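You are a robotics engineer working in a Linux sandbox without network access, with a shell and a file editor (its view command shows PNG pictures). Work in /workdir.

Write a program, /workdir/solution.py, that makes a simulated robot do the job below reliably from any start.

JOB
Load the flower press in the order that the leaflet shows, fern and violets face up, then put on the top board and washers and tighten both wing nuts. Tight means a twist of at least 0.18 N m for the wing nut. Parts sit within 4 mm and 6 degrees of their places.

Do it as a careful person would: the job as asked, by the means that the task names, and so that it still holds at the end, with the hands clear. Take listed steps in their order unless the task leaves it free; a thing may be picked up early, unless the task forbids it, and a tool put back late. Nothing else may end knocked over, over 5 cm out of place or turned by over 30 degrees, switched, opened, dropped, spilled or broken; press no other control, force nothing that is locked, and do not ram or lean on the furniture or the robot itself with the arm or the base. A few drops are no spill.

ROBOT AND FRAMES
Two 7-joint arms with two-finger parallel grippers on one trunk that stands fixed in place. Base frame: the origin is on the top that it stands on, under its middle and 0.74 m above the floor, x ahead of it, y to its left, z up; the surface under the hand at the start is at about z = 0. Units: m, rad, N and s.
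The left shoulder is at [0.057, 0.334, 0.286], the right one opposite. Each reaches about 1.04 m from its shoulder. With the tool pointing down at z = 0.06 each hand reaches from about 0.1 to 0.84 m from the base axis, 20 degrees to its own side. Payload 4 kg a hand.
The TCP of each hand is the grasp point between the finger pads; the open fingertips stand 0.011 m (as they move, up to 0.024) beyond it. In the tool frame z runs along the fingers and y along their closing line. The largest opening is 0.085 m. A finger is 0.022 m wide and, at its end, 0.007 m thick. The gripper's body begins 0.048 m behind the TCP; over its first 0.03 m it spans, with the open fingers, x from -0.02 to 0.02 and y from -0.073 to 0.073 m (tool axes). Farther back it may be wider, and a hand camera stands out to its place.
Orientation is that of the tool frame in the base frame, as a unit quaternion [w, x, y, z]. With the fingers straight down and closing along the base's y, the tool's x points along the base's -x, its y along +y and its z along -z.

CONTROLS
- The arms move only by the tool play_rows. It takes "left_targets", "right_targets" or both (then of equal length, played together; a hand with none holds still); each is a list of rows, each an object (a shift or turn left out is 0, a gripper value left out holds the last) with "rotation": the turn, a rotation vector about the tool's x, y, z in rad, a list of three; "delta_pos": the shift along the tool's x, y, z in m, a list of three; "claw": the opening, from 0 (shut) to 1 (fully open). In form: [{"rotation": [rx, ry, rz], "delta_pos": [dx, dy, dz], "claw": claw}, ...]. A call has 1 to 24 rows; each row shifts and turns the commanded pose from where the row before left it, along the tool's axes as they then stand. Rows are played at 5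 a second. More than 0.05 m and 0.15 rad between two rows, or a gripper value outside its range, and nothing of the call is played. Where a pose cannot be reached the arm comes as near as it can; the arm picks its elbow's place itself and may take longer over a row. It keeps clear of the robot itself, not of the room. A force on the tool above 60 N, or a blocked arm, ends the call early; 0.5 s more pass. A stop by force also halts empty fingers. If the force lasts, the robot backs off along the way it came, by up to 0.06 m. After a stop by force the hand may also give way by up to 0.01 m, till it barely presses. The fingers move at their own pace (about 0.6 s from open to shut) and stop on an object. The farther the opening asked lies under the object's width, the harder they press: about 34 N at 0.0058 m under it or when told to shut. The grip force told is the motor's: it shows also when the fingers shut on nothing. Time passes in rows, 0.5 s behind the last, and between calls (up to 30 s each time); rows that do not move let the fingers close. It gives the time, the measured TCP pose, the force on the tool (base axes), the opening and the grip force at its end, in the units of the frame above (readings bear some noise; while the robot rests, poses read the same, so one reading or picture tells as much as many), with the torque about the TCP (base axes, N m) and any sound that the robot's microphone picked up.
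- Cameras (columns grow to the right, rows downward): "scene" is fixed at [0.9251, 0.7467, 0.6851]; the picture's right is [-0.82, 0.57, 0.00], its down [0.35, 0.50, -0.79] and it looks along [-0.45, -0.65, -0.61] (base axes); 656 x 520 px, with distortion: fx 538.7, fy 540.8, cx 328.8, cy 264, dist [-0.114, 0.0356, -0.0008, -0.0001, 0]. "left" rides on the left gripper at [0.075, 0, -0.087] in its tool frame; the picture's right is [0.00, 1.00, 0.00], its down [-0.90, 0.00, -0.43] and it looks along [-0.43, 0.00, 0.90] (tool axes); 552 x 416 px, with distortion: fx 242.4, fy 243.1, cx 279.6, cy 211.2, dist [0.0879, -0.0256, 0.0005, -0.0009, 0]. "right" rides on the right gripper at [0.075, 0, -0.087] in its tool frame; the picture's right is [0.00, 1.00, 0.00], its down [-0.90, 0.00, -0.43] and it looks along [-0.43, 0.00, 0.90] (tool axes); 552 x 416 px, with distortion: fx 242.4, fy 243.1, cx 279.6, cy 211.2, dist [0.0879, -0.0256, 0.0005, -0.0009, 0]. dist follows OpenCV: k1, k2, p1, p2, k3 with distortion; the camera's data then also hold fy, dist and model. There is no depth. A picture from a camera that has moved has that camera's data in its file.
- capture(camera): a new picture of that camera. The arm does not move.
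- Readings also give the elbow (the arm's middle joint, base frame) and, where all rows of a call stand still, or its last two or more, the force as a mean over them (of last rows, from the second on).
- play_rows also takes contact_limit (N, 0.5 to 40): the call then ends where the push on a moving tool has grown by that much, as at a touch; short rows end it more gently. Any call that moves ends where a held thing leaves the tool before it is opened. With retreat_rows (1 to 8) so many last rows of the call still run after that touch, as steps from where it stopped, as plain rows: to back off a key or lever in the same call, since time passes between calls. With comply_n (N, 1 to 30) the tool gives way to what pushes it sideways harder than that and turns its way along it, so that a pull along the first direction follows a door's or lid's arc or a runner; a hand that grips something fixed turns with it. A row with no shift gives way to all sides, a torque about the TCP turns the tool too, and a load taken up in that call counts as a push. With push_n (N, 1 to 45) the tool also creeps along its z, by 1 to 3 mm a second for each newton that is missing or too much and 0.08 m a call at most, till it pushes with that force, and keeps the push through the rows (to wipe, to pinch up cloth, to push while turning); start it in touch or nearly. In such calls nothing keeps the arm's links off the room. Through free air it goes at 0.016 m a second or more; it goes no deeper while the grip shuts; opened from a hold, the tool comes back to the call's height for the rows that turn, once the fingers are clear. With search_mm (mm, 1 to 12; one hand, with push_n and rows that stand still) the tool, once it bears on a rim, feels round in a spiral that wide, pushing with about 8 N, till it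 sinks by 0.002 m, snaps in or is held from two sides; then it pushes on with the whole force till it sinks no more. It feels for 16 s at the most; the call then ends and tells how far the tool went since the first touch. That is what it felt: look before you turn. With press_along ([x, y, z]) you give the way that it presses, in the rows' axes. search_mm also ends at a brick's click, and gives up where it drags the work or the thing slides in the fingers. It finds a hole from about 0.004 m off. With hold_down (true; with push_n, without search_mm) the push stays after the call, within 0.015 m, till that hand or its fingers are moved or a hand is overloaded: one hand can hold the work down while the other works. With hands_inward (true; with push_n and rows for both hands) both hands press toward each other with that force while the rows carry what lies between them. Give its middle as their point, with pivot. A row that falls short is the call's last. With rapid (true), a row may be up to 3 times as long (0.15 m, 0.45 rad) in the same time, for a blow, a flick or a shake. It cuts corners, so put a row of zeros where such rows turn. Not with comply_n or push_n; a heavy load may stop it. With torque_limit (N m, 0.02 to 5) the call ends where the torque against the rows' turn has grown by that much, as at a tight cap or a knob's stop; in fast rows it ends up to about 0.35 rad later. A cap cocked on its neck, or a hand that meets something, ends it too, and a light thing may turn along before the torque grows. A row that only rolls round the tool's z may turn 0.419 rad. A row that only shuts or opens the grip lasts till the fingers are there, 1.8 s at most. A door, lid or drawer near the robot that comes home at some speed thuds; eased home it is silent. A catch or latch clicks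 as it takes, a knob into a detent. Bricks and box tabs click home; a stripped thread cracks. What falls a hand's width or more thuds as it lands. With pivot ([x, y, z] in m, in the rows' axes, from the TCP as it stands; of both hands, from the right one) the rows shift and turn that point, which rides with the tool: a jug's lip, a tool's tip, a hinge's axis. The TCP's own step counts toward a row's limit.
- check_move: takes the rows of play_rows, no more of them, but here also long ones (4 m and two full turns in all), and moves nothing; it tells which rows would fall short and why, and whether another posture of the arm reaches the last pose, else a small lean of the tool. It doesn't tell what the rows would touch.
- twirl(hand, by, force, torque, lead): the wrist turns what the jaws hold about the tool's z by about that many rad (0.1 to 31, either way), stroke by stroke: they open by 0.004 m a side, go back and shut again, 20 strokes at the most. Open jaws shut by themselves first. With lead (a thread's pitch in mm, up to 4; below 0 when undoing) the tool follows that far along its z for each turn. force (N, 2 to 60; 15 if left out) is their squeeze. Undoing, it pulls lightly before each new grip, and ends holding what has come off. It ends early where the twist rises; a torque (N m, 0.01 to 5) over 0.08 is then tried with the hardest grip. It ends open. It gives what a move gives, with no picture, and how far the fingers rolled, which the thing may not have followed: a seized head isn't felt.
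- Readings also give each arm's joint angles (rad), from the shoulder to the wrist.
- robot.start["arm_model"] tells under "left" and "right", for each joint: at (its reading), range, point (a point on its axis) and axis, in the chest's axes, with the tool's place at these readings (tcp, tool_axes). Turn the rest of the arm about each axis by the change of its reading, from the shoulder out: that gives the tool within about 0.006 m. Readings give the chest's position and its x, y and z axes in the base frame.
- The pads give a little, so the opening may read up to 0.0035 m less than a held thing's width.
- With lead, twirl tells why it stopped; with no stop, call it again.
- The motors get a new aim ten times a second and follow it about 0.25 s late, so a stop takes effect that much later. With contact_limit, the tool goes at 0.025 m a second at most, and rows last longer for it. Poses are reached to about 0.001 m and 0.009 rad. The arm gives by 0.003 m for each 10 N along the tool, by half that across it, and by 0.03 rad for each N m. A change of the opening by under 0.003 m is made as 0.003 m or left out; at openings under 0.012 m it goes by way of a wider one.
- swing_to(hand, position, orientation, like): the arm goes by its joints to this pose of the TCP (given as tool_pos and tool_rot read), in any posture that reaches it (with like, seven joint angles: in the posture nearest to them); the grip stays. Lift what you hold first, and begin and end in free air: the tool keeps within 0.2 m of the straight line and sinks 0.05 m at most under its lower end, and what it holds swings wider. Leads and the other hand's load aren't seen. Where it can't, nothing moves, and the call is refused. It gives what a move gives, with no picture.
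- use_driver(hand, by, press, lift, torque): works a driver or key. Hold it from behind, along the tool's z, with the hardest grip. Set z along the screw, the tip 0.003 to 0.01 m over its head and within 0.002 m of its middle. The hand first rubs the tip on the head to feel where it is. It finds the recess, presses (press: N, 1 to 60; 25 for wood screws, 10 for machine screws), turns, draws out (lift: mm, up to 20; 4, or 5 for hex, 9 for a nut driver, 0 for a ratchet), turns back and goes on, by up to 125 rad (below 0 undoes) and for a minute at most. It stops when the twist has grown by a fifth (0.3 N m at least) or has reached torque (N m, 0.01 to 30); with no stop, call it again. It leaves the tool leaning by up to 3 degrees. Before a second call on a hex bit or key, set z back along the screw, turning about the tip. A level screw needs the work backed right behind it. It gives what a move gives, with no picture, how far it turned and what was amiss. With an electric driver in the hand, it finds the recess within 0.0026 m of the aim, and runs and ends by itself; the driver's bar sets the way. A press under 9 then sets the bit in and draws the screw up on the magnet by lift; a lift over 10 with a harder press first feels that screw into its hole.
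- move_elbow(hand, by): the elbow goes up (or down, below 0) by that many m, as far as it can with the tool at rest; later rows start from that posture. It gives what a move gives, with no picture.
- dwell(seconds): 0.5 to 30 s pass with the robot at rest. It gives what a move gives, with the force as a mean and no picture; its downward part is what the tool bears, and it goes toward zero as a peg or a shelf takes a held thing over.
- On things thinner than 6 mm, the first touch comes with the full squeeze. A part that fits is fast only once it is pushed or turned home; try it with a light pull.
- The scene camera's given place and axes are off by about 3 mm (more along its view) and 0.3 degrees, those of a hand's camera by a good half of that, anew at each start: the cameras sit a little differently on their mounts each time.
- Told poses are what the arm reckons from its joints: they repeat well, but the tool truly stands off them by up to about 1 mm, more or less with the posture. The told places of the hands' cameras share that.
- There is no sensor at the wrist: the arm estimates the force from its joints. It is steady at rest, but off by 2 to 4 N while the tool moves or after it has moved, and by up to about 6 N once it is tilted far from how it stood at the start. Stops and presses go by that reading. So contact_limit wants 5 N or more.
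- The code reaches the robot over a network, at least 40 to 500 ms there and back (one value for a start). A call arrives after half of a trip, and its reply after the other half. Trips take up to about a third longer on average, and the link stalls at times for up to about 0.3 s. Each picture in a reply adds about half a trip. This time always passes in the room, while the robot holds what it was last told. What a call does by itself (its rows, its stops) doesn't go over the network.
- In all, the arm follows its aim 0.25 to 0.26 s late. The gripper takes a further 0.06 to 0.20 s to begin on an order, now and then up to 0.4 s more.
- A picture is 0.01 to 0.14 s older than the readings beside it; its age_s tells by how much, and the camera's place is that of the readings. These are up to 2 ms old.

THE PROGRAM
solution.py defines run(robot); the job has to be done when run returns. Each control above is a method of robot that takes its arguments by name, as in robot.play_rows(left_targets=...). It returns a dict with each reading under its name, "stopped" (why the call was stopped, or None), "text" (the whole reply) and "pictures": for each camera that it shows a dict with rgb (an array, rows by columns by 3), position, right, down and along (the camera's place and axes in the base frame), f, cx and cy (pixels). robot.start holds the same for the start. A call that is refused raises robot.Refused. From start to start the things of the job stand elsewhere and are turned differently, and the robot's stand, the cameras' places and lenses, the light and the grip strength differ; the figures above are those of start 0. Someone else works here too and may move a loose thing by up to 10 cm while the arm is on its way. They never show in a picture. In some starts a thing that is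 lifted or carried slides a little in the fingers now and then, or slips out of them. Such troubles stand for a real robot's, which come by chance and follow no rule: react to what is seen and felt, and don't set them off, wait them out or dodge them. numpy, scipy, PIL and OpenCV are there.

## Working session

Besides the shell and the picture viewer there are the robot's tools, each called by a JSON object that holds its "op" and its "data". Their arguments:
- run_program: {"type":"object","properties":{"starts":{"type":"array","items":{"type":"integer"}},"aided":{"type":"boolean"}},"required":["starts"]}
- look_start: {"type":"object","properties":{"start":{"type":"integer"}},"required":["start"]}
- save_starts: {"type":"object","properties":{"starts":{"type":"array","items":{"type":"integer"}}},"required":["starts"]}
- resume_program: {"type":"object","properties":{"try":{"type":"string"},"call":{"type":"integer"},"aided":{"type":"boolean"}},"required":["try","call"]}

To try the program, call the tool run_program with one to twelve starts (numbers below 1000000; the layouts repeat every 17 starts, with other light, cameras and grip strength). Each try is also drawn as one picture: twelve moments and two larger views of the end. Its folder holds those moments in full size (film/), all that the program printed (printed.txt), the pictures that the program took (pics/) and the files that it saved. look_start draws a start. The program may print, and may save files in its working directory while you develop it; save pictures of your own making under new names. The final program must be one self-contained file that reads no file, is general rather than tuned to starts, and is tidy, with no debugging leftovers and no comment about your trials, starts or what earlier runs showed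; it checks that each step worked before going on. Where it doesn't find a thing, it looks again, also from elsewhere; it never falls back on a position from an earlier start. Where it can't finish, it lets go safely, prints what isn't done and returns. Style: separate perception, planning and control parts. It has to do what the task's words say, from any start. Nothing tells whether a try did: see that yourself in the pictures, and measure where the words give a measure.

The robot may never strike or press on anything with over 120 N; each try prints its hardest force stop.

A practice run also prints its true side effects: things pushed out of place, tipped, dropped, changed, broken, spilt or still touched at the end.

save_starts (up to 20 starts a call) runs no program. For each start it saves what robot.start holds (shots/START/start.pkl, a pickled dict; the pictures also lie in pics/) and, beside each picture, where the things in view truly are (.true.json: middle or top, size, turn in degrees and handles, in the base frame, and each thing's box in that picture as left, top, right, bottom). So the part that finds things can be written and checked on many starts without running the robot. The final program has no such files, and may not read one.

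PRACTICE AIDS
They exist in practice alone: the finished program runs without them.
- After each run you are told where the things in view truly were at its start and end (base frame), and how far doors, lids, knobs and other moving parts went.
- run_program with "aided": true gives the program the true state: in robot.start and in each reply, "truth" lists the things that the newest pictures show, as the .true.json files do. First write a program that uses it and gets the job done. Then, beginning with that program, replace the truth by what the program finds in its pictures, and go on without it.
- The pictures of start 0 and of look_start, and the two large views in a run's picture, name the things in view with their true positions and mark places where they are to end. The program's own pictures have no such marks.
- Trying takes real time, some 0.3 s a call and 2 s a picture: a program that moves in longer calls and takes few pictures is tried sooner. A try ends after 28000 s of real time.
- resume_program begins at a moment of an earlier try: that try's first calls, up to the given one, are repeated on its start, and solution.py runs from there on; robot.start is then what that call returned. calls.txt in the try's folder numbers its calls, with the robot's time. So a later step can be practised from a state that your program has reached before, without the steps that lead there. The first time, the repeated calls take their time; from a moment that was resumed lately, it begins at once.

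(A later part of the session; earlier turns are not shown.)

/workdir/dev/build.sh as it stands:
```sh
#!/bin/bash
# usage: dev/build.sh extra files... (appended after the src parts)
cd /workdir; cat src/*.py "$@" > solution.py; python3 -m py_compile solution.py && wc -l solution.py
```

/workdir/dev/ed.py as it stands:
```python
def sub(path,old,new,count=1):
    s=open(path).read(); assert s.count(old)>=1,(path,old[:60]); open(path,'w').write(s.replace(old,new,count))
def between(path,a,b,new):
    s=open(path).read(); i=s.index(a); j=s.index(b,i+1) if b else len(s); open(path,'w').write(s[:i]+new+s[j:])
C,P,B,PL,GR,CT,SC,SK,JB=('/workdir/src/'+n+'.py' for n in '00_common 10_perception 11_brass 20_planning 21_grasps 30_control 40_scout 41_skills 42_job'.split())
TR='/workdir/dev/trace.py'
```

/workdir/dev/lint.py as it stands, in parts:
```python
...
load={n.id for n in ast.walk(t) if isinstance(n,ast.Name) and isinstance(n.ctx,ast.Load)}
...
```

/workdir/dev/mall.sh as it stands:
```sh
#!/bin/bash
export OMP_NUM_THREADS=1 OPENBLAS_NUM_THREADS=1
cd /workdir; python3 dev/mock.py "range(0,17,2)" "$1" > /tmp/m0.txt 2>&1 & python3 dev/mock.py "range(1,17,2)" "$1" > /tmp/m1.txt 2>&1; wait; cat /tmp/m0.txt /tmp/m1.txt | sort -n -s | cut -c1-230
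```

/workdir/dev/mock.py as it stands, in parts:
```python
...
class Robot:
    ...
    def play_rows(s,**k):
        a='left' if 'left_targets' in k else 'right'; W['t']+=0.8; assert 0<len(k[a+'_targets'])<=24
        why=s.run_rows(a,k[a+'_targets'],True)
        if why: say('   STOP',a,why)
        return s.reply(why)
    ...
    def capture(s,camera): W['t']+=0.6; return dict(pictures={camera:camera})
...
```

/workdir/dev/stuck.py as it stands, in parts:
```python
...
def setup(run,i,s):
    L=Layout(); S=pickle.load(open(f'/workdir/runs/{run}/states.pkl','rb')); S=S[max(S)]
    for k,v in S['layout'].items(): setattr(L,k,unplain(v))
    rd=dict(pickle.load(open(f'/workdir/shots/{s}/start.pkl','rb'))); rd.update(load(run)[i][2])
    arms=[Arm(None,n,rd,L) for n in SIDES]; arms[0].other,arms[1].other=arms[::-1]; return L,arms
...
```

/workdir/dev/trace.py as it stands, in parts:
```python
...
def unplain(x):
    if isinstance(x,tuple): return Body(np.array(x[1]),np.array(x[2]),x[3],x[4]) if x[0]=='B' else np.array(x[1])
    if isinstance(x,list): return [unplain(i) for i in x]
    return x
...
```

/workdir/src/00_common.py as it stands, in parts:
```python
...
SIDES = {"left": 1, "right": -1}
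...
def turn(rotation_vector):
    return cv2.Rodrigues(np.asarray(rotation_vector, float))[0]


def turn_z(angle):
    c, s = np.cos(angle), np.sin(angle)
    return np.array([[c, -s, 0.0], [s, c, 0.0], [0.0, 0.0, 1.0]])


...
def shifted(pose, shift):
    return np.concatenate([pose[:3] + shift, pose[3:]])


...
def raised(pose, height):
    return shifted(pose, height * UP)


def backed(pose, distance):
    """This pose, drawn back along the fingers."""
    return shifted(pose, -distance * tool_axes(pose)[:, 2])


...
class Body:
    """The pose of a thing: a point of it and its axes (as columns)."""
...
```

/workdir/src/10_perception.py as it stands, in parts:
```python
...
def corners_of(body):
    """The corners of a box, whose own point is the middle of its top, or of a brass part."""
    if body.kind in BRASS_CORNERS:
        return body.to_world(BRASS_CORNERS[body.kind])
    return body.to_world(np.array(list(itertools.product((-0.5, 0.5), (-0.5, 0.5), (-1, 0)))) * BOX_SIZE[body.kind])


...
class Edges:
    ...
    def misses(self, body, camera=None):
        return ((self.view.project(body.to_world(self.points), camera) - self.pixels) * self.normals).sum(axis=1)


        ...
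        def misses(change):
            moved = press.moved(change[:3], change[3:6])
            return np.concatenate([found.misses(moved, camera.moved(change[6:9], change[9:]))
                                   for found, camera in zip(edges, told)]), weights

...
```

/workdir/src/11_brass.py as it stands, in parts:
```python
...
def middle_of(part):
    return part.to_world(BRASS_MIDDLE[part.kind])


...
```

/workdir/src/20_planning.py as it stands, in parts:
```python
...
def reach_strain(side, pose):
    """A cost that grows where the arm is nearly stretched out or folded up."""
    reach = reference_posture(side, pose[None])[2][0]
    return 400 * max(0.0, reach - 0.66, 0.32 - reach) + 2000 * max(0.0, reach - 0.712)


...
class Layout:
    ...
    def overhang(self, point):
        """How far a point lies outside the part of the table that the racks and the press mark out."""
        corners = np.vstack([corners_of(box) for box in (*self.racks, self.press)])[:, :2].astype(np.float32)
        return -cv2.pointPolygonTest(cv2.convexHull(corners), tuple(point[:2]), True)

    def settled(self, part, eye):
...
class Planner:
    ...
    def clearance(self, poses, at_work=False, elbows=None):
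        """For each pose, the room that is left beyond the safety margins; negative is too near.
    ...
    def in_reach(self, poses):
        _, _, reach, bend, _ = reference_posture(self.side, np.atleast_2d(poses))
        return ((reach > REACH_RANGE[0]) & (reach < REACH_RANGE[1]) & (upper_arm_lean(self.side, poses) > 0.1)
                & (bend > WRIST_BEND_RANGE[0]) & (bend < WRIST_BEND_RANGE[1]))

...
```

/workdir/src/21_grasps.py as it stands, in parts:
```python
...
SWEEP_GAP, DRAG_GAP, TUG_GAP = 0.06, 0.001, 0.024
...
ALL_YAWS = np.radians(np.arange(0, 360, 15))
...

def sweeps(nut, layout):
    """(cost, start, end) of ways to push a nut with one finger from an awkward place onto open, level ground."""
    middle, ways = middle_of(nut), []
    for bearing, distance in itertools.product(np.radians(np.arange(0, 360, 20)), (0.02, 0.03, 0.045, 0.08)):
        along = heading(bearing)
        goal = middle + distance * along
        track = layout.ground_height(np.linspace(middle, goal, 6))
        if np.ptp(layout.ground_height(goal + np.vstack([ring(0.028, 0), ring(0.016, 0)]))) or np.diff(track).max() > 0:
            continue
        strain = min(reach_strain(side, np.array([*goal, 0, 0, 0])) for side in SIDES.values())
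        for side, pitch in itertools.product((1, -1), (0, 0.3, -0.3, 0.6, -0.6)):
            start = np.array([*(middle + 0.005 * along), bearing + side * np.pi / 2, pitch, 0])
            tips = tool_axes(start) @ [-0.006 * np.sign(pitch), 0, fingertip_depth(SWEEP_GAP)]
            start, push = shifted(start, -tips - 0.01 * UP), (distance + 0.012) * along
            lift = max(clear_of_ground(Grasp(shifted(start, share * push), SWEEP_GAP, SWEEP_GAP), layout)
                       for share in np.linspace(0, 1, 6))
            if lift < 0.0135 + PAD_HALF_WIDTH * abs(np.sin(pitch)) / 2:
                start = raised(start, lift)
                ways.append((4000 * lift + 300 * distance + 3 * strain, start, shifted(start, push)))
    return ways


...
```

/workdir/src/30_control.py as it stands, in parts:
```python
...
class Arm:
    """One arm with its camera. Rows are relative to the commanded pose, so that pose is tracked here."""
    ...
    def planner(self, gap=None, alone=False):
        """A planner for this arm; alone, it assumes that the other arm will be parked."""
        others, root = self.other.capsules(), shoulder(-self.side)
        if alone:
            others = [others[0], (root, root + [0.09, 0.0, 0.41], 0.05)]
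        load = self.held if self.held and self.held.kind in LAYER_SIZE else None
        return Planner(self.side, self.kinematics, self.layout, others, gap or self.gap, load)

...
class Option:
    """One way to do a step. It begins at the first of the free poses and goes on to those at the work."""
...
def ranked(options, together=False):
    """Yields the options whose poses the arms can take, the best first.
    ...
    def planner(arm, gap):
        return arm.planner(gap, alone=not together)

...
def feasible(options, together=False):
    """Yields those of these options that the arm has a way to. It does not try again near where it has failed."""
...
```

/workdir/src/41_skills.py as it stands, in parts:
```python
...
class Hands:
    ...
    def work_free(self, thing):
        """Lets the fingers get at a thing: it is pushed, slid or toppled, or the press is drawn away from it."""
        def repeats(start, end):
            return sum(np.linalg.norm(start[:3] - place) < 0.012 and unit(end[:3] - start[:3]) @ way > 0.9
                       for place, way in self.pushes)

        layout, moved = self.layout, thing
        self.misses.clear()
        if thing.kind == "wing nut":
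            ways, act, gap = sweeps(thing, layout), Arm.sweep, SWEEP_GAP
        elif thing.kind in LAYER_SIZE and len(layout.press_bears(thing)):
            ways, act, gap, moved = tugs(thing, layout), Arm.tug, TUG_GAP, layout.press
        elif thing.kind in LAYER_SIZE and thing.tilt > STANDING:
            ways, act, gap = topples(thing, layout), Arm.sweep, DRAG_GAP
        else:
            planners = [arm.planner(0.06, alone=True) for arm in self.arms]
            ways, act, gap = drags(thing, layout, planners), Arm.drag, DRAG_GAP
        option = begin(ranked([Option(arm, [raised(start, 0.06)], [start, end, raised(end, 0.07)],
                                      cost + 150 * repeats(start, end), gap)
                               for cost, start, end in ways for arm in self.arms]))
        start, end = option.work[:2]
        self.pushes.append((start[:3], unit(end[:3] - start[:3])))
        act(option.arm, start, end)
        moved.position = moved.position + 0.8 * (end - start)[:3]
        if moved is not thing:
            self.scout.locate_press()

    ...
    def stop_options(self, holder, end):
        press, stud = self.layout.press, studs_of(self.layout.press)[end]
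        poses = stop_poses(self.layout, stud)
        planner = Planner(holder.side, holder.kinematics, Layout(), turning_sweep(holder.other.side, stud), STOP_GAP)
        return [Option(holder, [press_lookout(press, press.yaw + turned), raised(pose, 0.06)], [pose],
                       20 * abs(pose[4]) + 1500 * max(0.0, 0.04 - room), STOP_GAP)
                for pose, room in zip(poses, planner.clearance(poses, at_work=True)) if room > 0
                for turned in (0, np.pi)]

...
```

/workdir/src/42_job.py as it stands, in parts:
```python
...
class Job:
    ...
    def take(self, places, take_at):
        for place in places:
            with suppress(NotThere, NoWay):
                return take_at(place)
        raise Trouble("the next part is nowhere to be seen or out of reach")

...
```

```bash
cd /workdir && for d in runs/044_*; do echo -n "$d "; grep -B1 "feels_tight.*True" $d/trace.txt | grep spin | sed 's/.*Tz \([-0-9.]*\).*/\1/' | tr '\n' ' '; grep -c "feels_tight" $d/trace.txt; done; grep -B8 "feels_tight.*True" runs/044_start1700/trace.txt | cut -c1-200; ls runs/044_start1700 runs/044_start1700/pics | head -30
```

```text
runs/044_start1700 0.76 0.47 5
runs/044_start1701 0.65 0.33 3
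runs/044_start1702 0
runs/044_start1703 0.44 0.33 3
runs/044_start1704 0.46 0.7 2
runs/044_start1705 0.77 0.58 4
runs/044_start1706 0.62 0.71 3
runs/044_start1707 0.45 0.35 2
runs/044_start1708 0.32 0.55 3
runs/044_start1709 0.54 0.65 3
runs/044_start1710 0.52 0.58 4
runs/044_start1711 0.8 0.72 5
 702.7 w 1895 spin right 0.6255 0.0000 -> stopped in row 3 (right hand): the torque grew by the amount asked; the commanded pose is now the measured one [446.8   8.1  77.4][-200.    -0.3   -0.4] gap 0
 703.7 w 1902 spin right 0.0800 -> None [445.7   8.9  77.4][-204.7   -0.2   -0.5] gap 0.0129 Tz -0.05 F [-0.4, -3.7, -0.4] j7 -0.581
 704.7 w 1908 spin right 0.0800 -> None [445.5   8.9  77.4][-209.    -0.4   -0.4] gap 0.0129 Tz 0.15 F [-2.2, -3.5, -0.5] j7 -0.648
 705.6 w 1918 spin right 0.0800 -> None [444.8   9.6  77.6][-212.9   -0.2   -0.3] gap 0.0131 Tz 0.41 F [-4.0, -1.9, -1.1] j7 -0.707
 705.6 w 1918 feels_tight right 1.0338 0.0700 -> False 
 705.6 w 1931     stop stopped in row 2 (right hand): the torque grew by the amount asked; the commanded pose is now the measured one
 707.0 w 1931 spin right 0.1938 0.0000 -> stopped in row 2 (right hand): the torque grew by the amount asked; the commanded pose is now the measured one [443.5  10.   77.6][-220.    -0.3   -0.7] gap 0
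 708.0 w 1940 spin right 0.0800 -> None [442.9  10.6  77.7][-223.5   -0.3   -0.6] gap 0.014 Tz 0.76 F [-3.3, -1.9, -0.3] j7 -0.878
 708.0 w 1940 feels_tight right 0.6856 0.0700 -> True 
--
 846.1 w 2858 spin left 0.0800 -> None [456.2 155.4  77.4][168.6   0.5   0.6] gap 0.0131 Tz -0.14 F [1.0, -0.2, 0.6] j7 -0.209
 847.1 w 2864 spin left 0.0800 -> None [455.7 155.7  77.3][164.3   0.4   0.6] gap 0.0131 Tz -0.15 F [0.5, -0.4, 1.0] j7 -0.15
 847.1 w 2864 feels_tight left 2.3882 -0.1500 -> False 
 847.1 w 2878     stop stopped in row 4 (left hand): the torque grew by the amount asked; the commanded pose is now the measured one
 848.7 w 2878 spin left 1.5482 0.0000 -> stopped in row 4 (left hand): the torque grew by the amount asked; the commanded pose is now the measured one [457.  154.9  77.3][133.3  -0.2   1.3] gap 0.0129
 849.7 w 2887 spin left 0.0800 -> None [457.3 154.8  77.4][129.4   0.1   1.2] gap 0.0131 Tz 0.18 F [0.3, -3.0, 0.5] j7 0.106
 850.6 w 2895 spin left 0.0800 -> None [458.3 154.6  77.4][125.1  -0.1   1.2] gap 0.014 Tz 0.32 F [1.4, -3.3, 0.8] j7 0.168
 851.6 w 2903 spin left 0.0800 -> None [458.5 154.8  77.7][121.1  -0.1   1.4] gap 0.0152 Tz 0.47 F [1.6, -3.0, 0.5] j7 0.218
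 851.6 w 2903 feels_tight left 1.6177 -0.1500 -> True 
runs/044_start1700:
calls.txt
film
film.png
log.pkl
pics
printed.txt
solution.py
states.pkl
trace.txt

runs/044_start1700/pics:
000_left.json
000_left.png
000_right.json
000_right.png
000_scene.json
000_scene.png
010_scene.json
010_scene.png
014_left.json
014_left.png
019_left.json
019_left.png
027_right.json
027_right.png
031_right.json
031_right.png
034_right.json
034_right.png
```

```bash
cd /workdir && rm -rf src_bak8 && cp -r src src_bak8 && cat > /tmp/e.py <<'E'
exec(open('/workdir/dev/ed.py').read())
sub(GR,'''def sweeps(nut, layout):
''','''def cramp(place, planners):
    """The share of the ways to point a hand down at this place that no arm can take."""
    poses = np.array([backed(np.array([*place, yaw, pitch, 0]), 0.02) for yaw in ALL_YAWS for pitch in (0, 0.3, 0.6)])
    free = [planner.in_reach(poses) & (planner.clearance(poses, at_work=True) > 0) for planner in planners]
    return 1 - np.any(free, axis=0).mean()


def sweeps(nut, layout, planners):
''')
sub(GR,'''        strain = min(reach_strain(side, np.array([*goal, 0, 0, 0])) for side in SIDES.values())
''','''        cost = 3 * min(reach_strain(side, np.array([*goal, 0, 0, 0])) for side in SIDES.values())
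        cost += 300 * distance + 200 * cramp(goal, planners) + 1000 * max(0.0, layout.overhang(goal) - 0.05)
''')
sub(GR,'ways.append((4000 * lift + 300 * distance + 3 * strain, start, shifted(start, push)))','ways.append((cost + 4000 * lift, start, shifted(start, push)))')
sub(SK,'''        layout, moved = self.layout, thing
        self.misses.clear()
''','''        layout, moved, planners = self.layout, thing, [arm.planner(0.06, alone=True) for arm in self.arms]
        self.misses.clear()
''')
sub(SK,'sweeps(thing, layout), Arm.sweep','sweeps(thing, layout, planners), Arm.sweep')
sub(SK,'''            planners = [arm.planner(0.06, alone=True) for arm in self.arms]
            ways, act, gap = drags''','''            ways, act, gap = drags''')
sub(SK,'1500 * max(0.0, 0.04 - room)','3000 * max(0.0, 0.04 - room)')
E
python3 /tmp/e.py; cat > /tmp/b.py <<'E'
__name__='x'
exec(open('/workdir/dev/stuck.py').read())
L,arms=setup('044_start1702',122,2)
pl=[a.planner(0.06,alone=True) for a in arms]
for y in np.arange(0.40,0.12,-0.02):
    print(f'{y:.2f}',' '.join(f'{cramp(np.array([x,y,0.007]),pl):.2f}' for x in np.arange(-0.12,0.2,0.02)))
for name,i,pos,yaw in (('a',122,[-8.3,290.2,7],61.4),('b',126,[-10.8,294.7,7.8],-127.7),('c',131,[-19.4,307.2,7],-149.6),('d',94,[35,237,7],-75)):
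    L,arms=setup('044_start1702',i,2); pl=[a.planner(0.06,alone=True) for a in arms]; arms[1].parked=True
    nut=Body(np.array(pos)/1000,turn_z(np.radians(yaw))@turn([np.pi/2,0,0]),'wing nut')
    t=time.time(); ways=sweeps(nut,L,pl)
    opts=list(ranked([Option(arm,[raised(s,0.06)],[s,e,raised(e,0.07)],c,SWEEP_GAP) for c,s,e in ways for arm in arms]))
    print(name,middle_of(nut)*1000,len(ways),len(opts),time.time()-t)
    for o in opts[:6]: print('   ',o.arm.name,round(o.cost),(o.work[1]-o.work[0])[:2]*1000,np.degrees(o.work[0][3:5]))
    o=next(feasible(iter(opts)),None); print('  feasible',o and (o.arm.name,round(o.cost),(o.work[1]-o.work[0])[:2]*1000,np.degrees(o.work[0][3:5])),time.time()-t)
E
python3 /tmp/b.py
```

```text
0.40 0.74 0.78 0.85 0.88 0.89 0.90 0.93 1.00 1.00 1.00 1.00 1.00 0.93 0.88 0.82 0.76
0.38 0.74 0.81 0.86 0.88 0.89 0.93 1.00 1.00 1.00 1.00 1.00 1.00 1.00 0.90 0.82 0.76
0.36 0.74 0.85 0.86 0.88 0.90 0.94 1.00 1.00 1.00 1.00 1.00 1.00 1.00 0.93 0.88 0.78
0.34 0.75 0.85 0.86 0.89 0.92 1.00 1.00 1.00 1.00 1.00 1.00 1.00 1.00 0.93 0.89 0.78
0.32 0.74 0.83 0.86 0.89 0.92 1.00 1.00 1.00 1.00 1.00 1.00 1.00 1.00 0.93 0.88 0.65
0.30 0.74 0.82 0.86 0.88 0.90 0.94 1.00 1.00 1.00 1.00 1.00 1.00 1.00 0.92 0.86 0.61
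0.28 0.74 0.78 0.85 0.88 0.89 0.93 1.00 1.00 1.00 1.00 1.00 1.00 0.93 0.90 0.81 0.43
0.26 0.71 0.74 0.82 0.83 0.90 0.92 0.93 0.99 1.00 1.00 1.00 0.93 0.89 0.82 0.51 0.36
0.24 0.69 0.74 0.78 0.82 0.86 0.88 0.90 0.93 0.93 0.94 0.90 0.89 0.81 0.54 0.36 0.26
0.22 0.69 0.71 0.72 0.78 0.79 0.82 0.83 0.79 0.85 0.88 0.83 0.68 0.49 0.36 0.29 0.22
0.20 0.68 0.71 0.69 0.72 0.76 0.78 0.79 0.56 0.60 0.57 0.53 0.44 0.36 0.29 0.26 0.22
0.18 0.65 0.69 0.65 0.68 0.72 0.74 0.76 0.43 0.46 0.44 0.43 0.35 0.28 0.24 0.24 0.18
0.16 0.65 0.72 0.69 0.71 0.69 0.72 0.74 0.42 0.36 0.36 0.33 0.29 0.24 0.22 0.18 0.11
0.14 0.69 0.72 0.74 0.75 0.74 0.79 0.81 0.46 0.40 0.36 0.29 0.26 0.18 0.15 0.14 0.12
0.12 0.67 0.75 0.83 0.85 0.89 0.89 0.88 0.72 0.56 0.43 0.31 0.24 0.15 0.14 0.14 0.11Traceback (most recent call last):
  File "/tmp/b.py", line 10, in <module>
    t=time.time(); ways=sweeps(nut,L,pl)
                        ~~~~~~^^^^^^^^^^
  File "<string>", line 1425, in sweeps
  File "<string>", line 1078, in ground_height
  File "<string>", line 1032, in fitted_spaces
TypeError: iteration over a 0-d array
```

```bash
cd /workdir && sed -i "s/    if isinstance(x,tuple): return Body/    if isinstance(x,tuple) and x[0] in ('A','B'): return Body/" dev/stuck.py dev/trace.py && python3 /tmp/b.py | tail -32
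```

```text
0.22 0.69 0.71 0.72 0.78 0.79 0.82 0.83 0.79 0.85 0.88 0.83 0.68 0.49 0.36 0.29 0.22
0.20 0.68 0.71 0.69 0.72 0.76 0.78 0.79 0.56 0.60 0.57 0.53 0.44 0.36 0.29 0.26 0.22
0.18 0.65 0.69 0.65 0.68 0.72 0.74 0.76 0.43 0.46 0.44 0.43 0.35 0.28 0.24 0.24 0.18
0.16 0.65 0.72 0.69 0.71 0.69 0.72 0.74 0.42 0.36 0.36 0.33 0.29 0.24 0.22 0.18 0.11
0.14 0.69 0.72 0.74 0.75 0.74 0.79 0.81 0.46 0.40 0.36 0.29 0.26 0.18 0.15 0.14 0.12
0.12 0.67 0.75 0.83 0.85 0.89 0.89 0.88 0.72 0.56 0.43 0.31 0.24 0.15 0.14 0.14 0.11
a [ -0.84 286.13   7.  ] 670 0 4.291809320449829
  feasible None 4.2920849323272705
b [-17.53 299.9    7.8 ] 700 7 4.410766363143921
    left 233 [ 28.5  -49.36] [390.   -34.38]
    left 246 [ 21.   -36.37] [390.   -34.38]
    left 252 [ 16.   -27.71] [390.   -34.38]
    left 288 [-16.    27.71] [ 30.   -34.38]
    left 308 [-21.    36.37] [ 30.   -34.38]
    left 341 [-28.5   49.36] [ 30.   -34.38]
  feasible None 6.047322988510132
c [-23.7  314.53   7.  ] 720 16 4.670015096664429
    left 223 [ 15.98 -90.6 ] [370.   -34.38]
    left 258 [  9.9  -56.13] [370.   -34.38]
    left 265 [  7.29 -41.36] [370.   -34.38]
    left 271 [  5.56 -31.51] [370.   -34.38]
    left 319 [-5.56 31.51] [ 10.   -34.38]
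    left 320 [-16.    27.71] [ 30.   -34.38]
  feasible ('left', 223, array([ 15.98, -90.6 ]), array([370.  , -34.38])) 5.070711374282837
d [ 26.79 234.8    7.  ] 380 20 2.5761828422546387
    right 156 [-32.17 -27.  ] [130.   -17.19]
    right 161 [-32.17 -27.  ] [310.    34.38]
    right 161 [-32.17 -27.  ] [130.   -34.38]
    right 199 [-43.66 -36.64] [130.   -17.19]
    right 197 [-30.07 -10.94] [110.   -17.19]
    left 203 [-30.07 -10.94] [110.   -34.38]
  feasible ('right', 156, array([-32.17, -27.  ]), array([130.  , -17.19])) 2.6474411487579346
```

```bash
cd /workdir && cat > /tmp/e.py <<'E'
exec(open('/workdir/dev/ed.py').read())
sub(GR,'for bearing, distance in itertools.product(np.radians(np.arange(0, 360, 20)), (0.02, 0.03, 0.045, 0.08)):','for bearing, distance in itertools.product(ALL_YAWS, (0.02, 0.03, 0.045, 0.08)):')
sub(GR,'itertools.product((1, -1), (0, 0.3, -0.3, 0.6, -0.6)):\n            start','itertools.product((1, -1), (0, 0.3, -0.3, 0.6, -0.6, -0.72)):\n            start')
E
python3 /tmp/e.py; python3 /tmp/b.py | tail -32
```

```text
a [ -0.84 286.13   7.  ] 1080 18 6.684812068939209
    left 232 [ 21.   -36.37] [390.   -41.25]
    left 239 [ 16.   -27.71] [390.   -41.25]
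    left 246 [ 22.63 -22.63] [405.   -41.25]
    left 256 [ 28.5  -49.36] [390.   -41.25]
    left 258 [ 40.31 -40.31] [405.   -41.25]
    left 263 [ 29.7 -29.7] [405.   -41.25]
  feasible None 11.172547817230225
b [-17.53 299.9    7.8 ] 1116 45 7.101214170455933
    left 194 [ 23.81 -88.87] [375.   -41.25]
    left 193 [ 23.81 -88.87] [375.   -34.38]
    left 216 [ -0. -92.] [360.   -41.25]
    left 235 [ 28.5  -49.36] [390.   -41.25]
    left 237 [ 14.75 -55.06] [375.   -41.25]
    left 241 [ -0. -57.] [360.   -41.25]
  feasible ('left', 193, array([ 23.81, -88.87]), array([375.  , -34.38])) 7.686354637145996
c [-23.7  314.53   7.  ] 1152 64 7.669168949127197
    left 228 [ 23.81 -88.87] [375.   -41.25]
    left 226 [ 23.81 -88.87] [375.   -34.38]
    left 239 [ -0. -92.] [360.   -41.25]
    left 237 [ -0. -92.] [360.   -34.38]
    left 250 [-23.81 -88.87] [345.   -41.25]
    left 257 [ 14.75 -55.06] [375.   -41.25]
  feasible ('left', 226, array([ 23.81, -88.87]), array([375.  , -34.38])) 8.356064558029175
d [ 26.79 234.8    7.  ] 600 38 4.186958312988281
    right 189 [-27.71 -16.  ] [120.   -17.19]
    left 196 [-27.71 -16.  ] [120.   -41.25]
    right 194 [-27.71 -16.  ] [300.    34.38]
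    right 194 [-27.71 -16.  ] [120.   -34.38]
    right 196 [-27.71 -16.  ] [120.   -41.25]
    left 194 [-27.71 -16.  ] [120.   -34.38]
  feasible ('right', 189, array([-27.71, -16.  ]), array([120.  , -17.19])) 4.264275074005127
```

```bash
cd /workdir && cat > /tmp/e.py <<'E'
exec(open('/workdir/dev/ed.py').read())
sub(PL,'''        """How far a point lies outside the part of the table that the racks and the press mark out."""
        corners = np.vstack([corners_of(box) for box in (*self.racks, self.press)])[:, :2].astype(np.float32)
        return -cv2.pointPolygonTest(cv2.convexHull(corners), tuple(point[:2]), True)
''','''        """How far a point lies outside the part of the table that the racks, the press and the arms' feet mark out."""
        corners = np.vstack([*map(corners_of, (*self.racks, self.press)), *map(shoulder, SIDES.values())])
        return -cv2.pointPolygonTest(cv2.convexHull(corners[:, :2].astype(np.float32)), tuple(point[:2]), True)
''')
E
python3 /tmp/e.py; awk '$0 ~ /51[0-9]\.[0-9]/' runs/044_start1707/calls.txt | head -12 | cut -c1-200; awk '$0 ~ / 4(49|5[0-9])\.[0-9]/' runs/044_start1711/calls.txt | head -12 | cut -c1-200; grep -n "WING_OUTLINE\|^HUB\|^NUT_\|^WING\|^PAD_\|^FREE_RUN" src/00_common.py src/11_brass.py | head -20; ls dev; sed -n 1,40p dev/exp12.py
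```

```text
346 510.5 s play_rows
347 511.6 s play_rows
348 513.4 s play_rows
349 515.7 s play_rows
350 517.0 s play_rows
351 518.2 s play_rows
352 519.6 s play_rows
321 450.0 s play_rows
322 452.0 s play_rows
323 453.2 s play_rows
324 454.4 s play_rows
325 455.6 s play_rows
326 456.7 s play_rows
327 457.2 s check_move
src/00_common.py:45:HUB_RADIUS, HUB_HEIGHT, NUT_BORE = 0.007, 0.010, 0.003
src/00_common.py:46:NUT_SPAN, NUT_HEIGHT, WING_THICKNESS = 0.036, 0.019, 0.003
src/00_common.py:47:WING_OUTLINE = np.array([(5.7, 1.8), (12.2, 4.3), (18.0, 12.0), (17.8, 17.0), (14.3, 19.0),
src/00_common.py:49:WING_TIP_HEIGHT = 0.0145            # middle of the flat on a wing's tip
src/00_common.py:50:FREE_RUN = 0.007                    # a nut slides this far onto its stud before the thread takes
src/00_common.py:54:PAD_HALF_WIDTH = 0.011
src/11_brass.py:13:    return np.array([(side * out, y * WING_THICKNESS / 2, up) for out, up in WING_OUTLINE for y in (-1, 1)])
a.png
b.png
build.sh
chk1.py
chk2.py
chk3.py
col.py
ed.py
env.py
exp1.py
exp10.py
exp11.py
exp12.py
exp13.py
exp2.py
exp3.py
exp4.py
exp5.py
exp6.py
exp7.py
exp8.py
exp9.py
h1.py
h2.py
h3.py
h4.py
h5.py
ids.py
kin.py
lays.pkl
leaf.py
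leaf2.py
lib0.py
lint.py
m0.png
m1.png
m2.png
mall.sh
mkstate.py
mock.py
mont.py
pairs.pkl
pairs.py
pl.py
plan.py
q.py
sheet.py
state.py
stuck.py
t1.py
t2.py
t3.py
t4.py
t5.py
t6.py
tab.py
tab2.py
trace.py
truth.py
u1.py
u2.py
u3.py
u4.py
u5.py
u6.py
v1.py
v2.py
v3.py
v4.py
v5.py
v6.py
w1.py
w2.py
w3.py
w4.py
w5.py
w6.py
x1.py
x2.py
x3.py

# ---- dev: skip strokes / inject drops at chosen places ----
def which():
    p=np.array(G['job'].scout.robot.start['left_tool_pos']); return min(IDS,key=lambda s:np.linalg.norm(p-IDS[s]))
def inject(h,arm):
    kind=arm.held.kind; spec=PLAN.get(which(),{}).get(kind)
    if not spec or G.get(kind): return
    G[kind]=1; L=h.layout; anchor,a,b,z,dyaw=spec; n=unit(L.leaflet.axes[:,2]*[1,1,0]); here=arm.held.carried_by(arm.frame)
    if anchor=='press':
        yaw=L.press.yaw; side=heading(yaw+np.pi/2); side*=np.sign(side@n+1e-6); spot=L.press.position+a*heading(yaw)+b*side
    else:
        rack=min(L.racks,key=lambda r:apart(r,here)); yaw=rack.yaw; spot=rack.to_world([a,rack.to_local(here.position)[1]+b,0])
    for up in (0,0.015,0.03,0.05):
        poses=[pose_for(arm.held,Body.level(*spot[:2],z+up,yaw+dyaw+t)) for t in ((0,np.pi) if kind in LAYER_SIZE else ALL_YAWS[::3])]
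        with suppress(NoWay):
            o=begin(ranked([Option(arm,[raised(p,0.06)],[p]) for p in poses])); arm.go(o.work[0]); arm.let_go(0.02); arm.rise(0.06); T('INJECTED',kind,spot*1000,z+up)
            raise Trouble('injected drop')
    T('NOT INJECTED',kind)
_pl,_pb,_tt,_mn=Hands.place_layer,Hands.place_brass,Arm.turn_tight,Hands.measure_nut_on_stud
def place_layer(h,arm): inject(h,arm); _pl(h,arm)
def place_brass(h,arm,end): inject(h,arm); _pb(h,arm,end)
Hands.place_layer,Hands.place_brass=place_layer,place_brass
Job.tighten_both=lambda s:None
```

```bash
cd /workdir && cat > solution.py <<'E'
import numpy as np
def run(robot):
    def show(tag):
        r=robot.capture(camera='left')
        print(tag,[(np.round(t.get('middle',t.get('centre')),4).tolist(),t.get('turn',t.get('yaw'))) if ('middle' in t or 'centre' in t) else t for t in r.get('truth',[]) if 'nut' in t['name']])
    show('start')
    for g in (0.0255,0.022,0.0189,0.0158,0.0127,0.0):
        r=robot.play_rows(left_targets=[{'claw':g/0.085}])
        show(f"{g} gap {r['left_finger_gap']} F {r['left_finger_force']} pos {r['left_tool_pos']}")
E
```

```text
(no output)
```

{"op": "resume_program", "data": {"try": "044_start1707", "call": 348, "aided": true}}

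```text
start 1707: the program ran to its end; ended at 526 s after 13 calls; force stops 0; side effects: none; picture: runs/045_start1707/film.png
truly, at the start (base frame, m): press base middle [0.445, 0.021, 0.032], turned 45.0 degrees; vent card middle [0.376, -0.244, 0.016], turned 47.0 degrees; fern blotter middle [0.595, 0.201, 0.015], turned 46.0 degrees; cover blotter middle [0.256, -0.132, 0.015], turned 47.0 degrees; vent card middle [0.196, -0.076, 0.016], turned 47.0 degrees; violet blotter middle [0.316, -0.188, 0.015], turned 47.0 degrees; cover blotter middle [0.713, 0.087, 0.015], turned 46.0 degrees; vent card middle [0.654, 0.144, 0.016], turned 46.0 degrees; top board middle [0.536, 0.258, 0.02], turned 46.0 degrees; washer middle [0.165, -0.231, 0.015], turned 47.0 degrees; washer middle [0.689, 0.296, 0.015], turned 46.0 degrees; wing nut middle [0.223, -0.286, 0.016], turned 137.0 degrees; wing nut middle [0.731, 0.371, 0.007], turned 141.0 degrees; flower press leaflet middle [0.273, 0.241, 0.133], turned 40.0 degrees; left sheet rack middle [0.268, -0.179, 0.009], turned 47.0 degrees; right sheet rack middle [0.642, 0.191, 0.009], turned 46.0 degrees
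truly, at the end (base frame, m): press base middle [0.446, 0.02, 0.032], turned 46.0 degrees; fern blotter middle [0.447, 0.02, 0.024], turned -134.0 degrees; cover blotter middle [0.446, 0.019, 0.026], turned 46.0 degrees; vent card middle [0.446, 0.02, 0.021], turned 45.0 degrees; violet blotter middle [0.447, 0.02, 0.031], turned 46.0 degrees; cover blotter middle [0.447, 0.02, 0.032], turned 46.0 degrees; vent card middle [0.446, 0.02, 0.028], turned 46.0 degrees; top board middle [0.447, 0.02, 0.042], turned 46.0 degrees; washer middle [0.396, -0.031, 0.049], turned 139.0 degrees; washer middle [0.496, 0.072, 0.049], turned -134.0 degrees; wing nut middle [0.396, -0.031, 0.066], turned -45.0 degrees; wing nut middle [0.793, 0.306, 0.007], turned 126.0 degrees; right sheet rack middle [0.642, 0.191, 0.009], turned 46.0 degrees
start [([0.396, -0.031, 0.066], -45.0), ([0.793, 0.306, 0.007], 126.0)]
0.0255 gap 0.0256 F 0.0 pos [0.7302, 0.3703, 0.0264] [([0.396, -0.031, 0.066], -45.0), ([0.793, 0.306, 0.007], 126.0)]
0.022 gap 0.0224 F 0.0 pos [0.7302, 0.3703, 0.0264] [([0.396, -0.031, 0.066], -45.0), ([0.793, 0.306, 0.007], 126.0)]
0.0189 gap 0.0184 F 0.1 pos [0.7302, 0.3703, 0.0263] [([0.396, -0.031, 0.066], -45.0), ([0.793, 0.306, 0.007], 126.0)]
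0.0158 gap 0.0156 F 0.1 pos [0.7302, 0.3703, 0.0263] [([0.396, -0.031, 0.066], -45.0), ([0.793, 0.306, 0.007], 126.0)]
0.0127 gap 0.0124 F 0.1 pos [0.7301, 0.3703, 0.0262] [([0.396, -0.031, 0.066], -45.0), ([0.793, 0.306, 0.007], 126.0)]
0.0 gap 0.0 F 33.5 pos [0.7301, 0.3703, 0.0262] [([0.396, -0.031, 0.066], -45.0), ([0.793, 0.306, 0.007], 126.0)]
```

```bash
cd /workdir && cat > dev/faces.py <<'E'
import sys,glob,cv2,numpy as np,json
# for each run: the last hand pictures in which the fern blotter / violet blotter fill a good part of the view
def mask(im,kind):
    h=cv2.cvtColor(cv2.GaussianBlur(im,(0,0),1.5),cv2.COLOR_BGR2HSV).astype(int); H,S,V=h[...,0],h[...,1],h[...,2]
    return ((H>35)&(H<80)&(S>45)&(V>70)) if kind==0 else ((H>135)&(H<178)&(S>35)&(V>90))
rows=[]
for d in sorted(sum([glob.glob('/workdir/runs/'+a+'_*') for a in sys.argv[1:]],[])):
    fs=[f for f in sorted(glob.glob(d+'/pics/*.png'),key=lambda f:int(f.split('/')[-1].split('_')[0])) if 'scene' not in f]; tiles=[]
    for kind in (0,1):
        best=None
        for f in fs:
            c=json.load(open(f[:-3]+'json'))
            if c['position'][2]>0.24: continue
            im=cv2.imread(f); m=mask(im,kind).astype(np.uint8); n,lab,st,cen=cv2.connectedComponentsWithStats(cv2.morphologyEx(m,cv2.MORPH_CLOSE,np.ones((9,9))))
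            if n>1:
                k=1+st[1:,4].argmax()
                if st[k,4]>6500 and abs(cen[k][0]-276)<50: best=(f,im)
        t=cv2.resize(best[1][:,100:452],(200,236)) if best else np.zeros((236,200,3),np.uint8)
        cv2.putText(t,d.split('start')[-1]+' '+(best[0].split('/')[-1][:4] if best else ''),(3,15),0,0.5,(0,0,255),2); tiles.append(t)
    rows.append(np.hstack(tiles))
while len(rows)%4: rows.append(rows[0]*0)
cv2.imwrite('/workdir/dev/a.png',np.vstack([np.hstack(rows[i:i+4]) for i in range(0,len(rows),4)]))
E
python3 dev/faces.py 044; dev/build.sh && python3 dev/lint.py; dev/mall.sh "[0]" 2>&1 | tail -22 | cut -c1-200
```

```text
2850 solution.py
undefined set()
unused set()
unknown attrs set()
long lines 0
0 0 ok  t747 cpu17 chk68 sw0 y0.61 [] []
1 0 ok  t755 cpu16 chk69 sw0 y0.58 [] []
2 0 ok  t790 cpu25 chk73 sw0 y0.57 ['sweep'] []
3 0 ok  t758 cpu17 chk70 sw0 y0.61 [] []
4 0 ok  t766 cpu17 chk70 sw0 y0.61 [] []
5 0 ok  t713 cpu13 chk64 sw0 y0.51 [] []
6 0 ok  t747 cpu16 chk67 sw0 y0.51 [] []
7 0 ok  t743 cpu15 chk66 sw0 y0.57 [] []
8 0 ok  t749 cpu17 chk68 sw0 y0.52 [] []
9 0 ok  t811 cpu23 chk76 sw0 y0.57 ['sweep'] []
10 0 ok  t785 cpu21 chk71 sw0 y0.50 [] []
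11 0 ok  t778 cpu20 chk71 sw0 y0.53 [] []
12 0 ok  t793 cpu21 chk82 sw0 y0.59 [] ['Trouble: stroke stopped.']
13 0 ok  t749 cpu18 chk67 sw0 y0.51 [] []
14 0 ok  t757 cpu17 chk68 sw0 y0.54 [] []
15 0 ok  t737 cpu19 chk69 sw0 y0.56 [] ['Trouble: the right arm finds no free way.']
16 0 ok  t745 cpu16 chk67 sw0 y0.51 [] []
```

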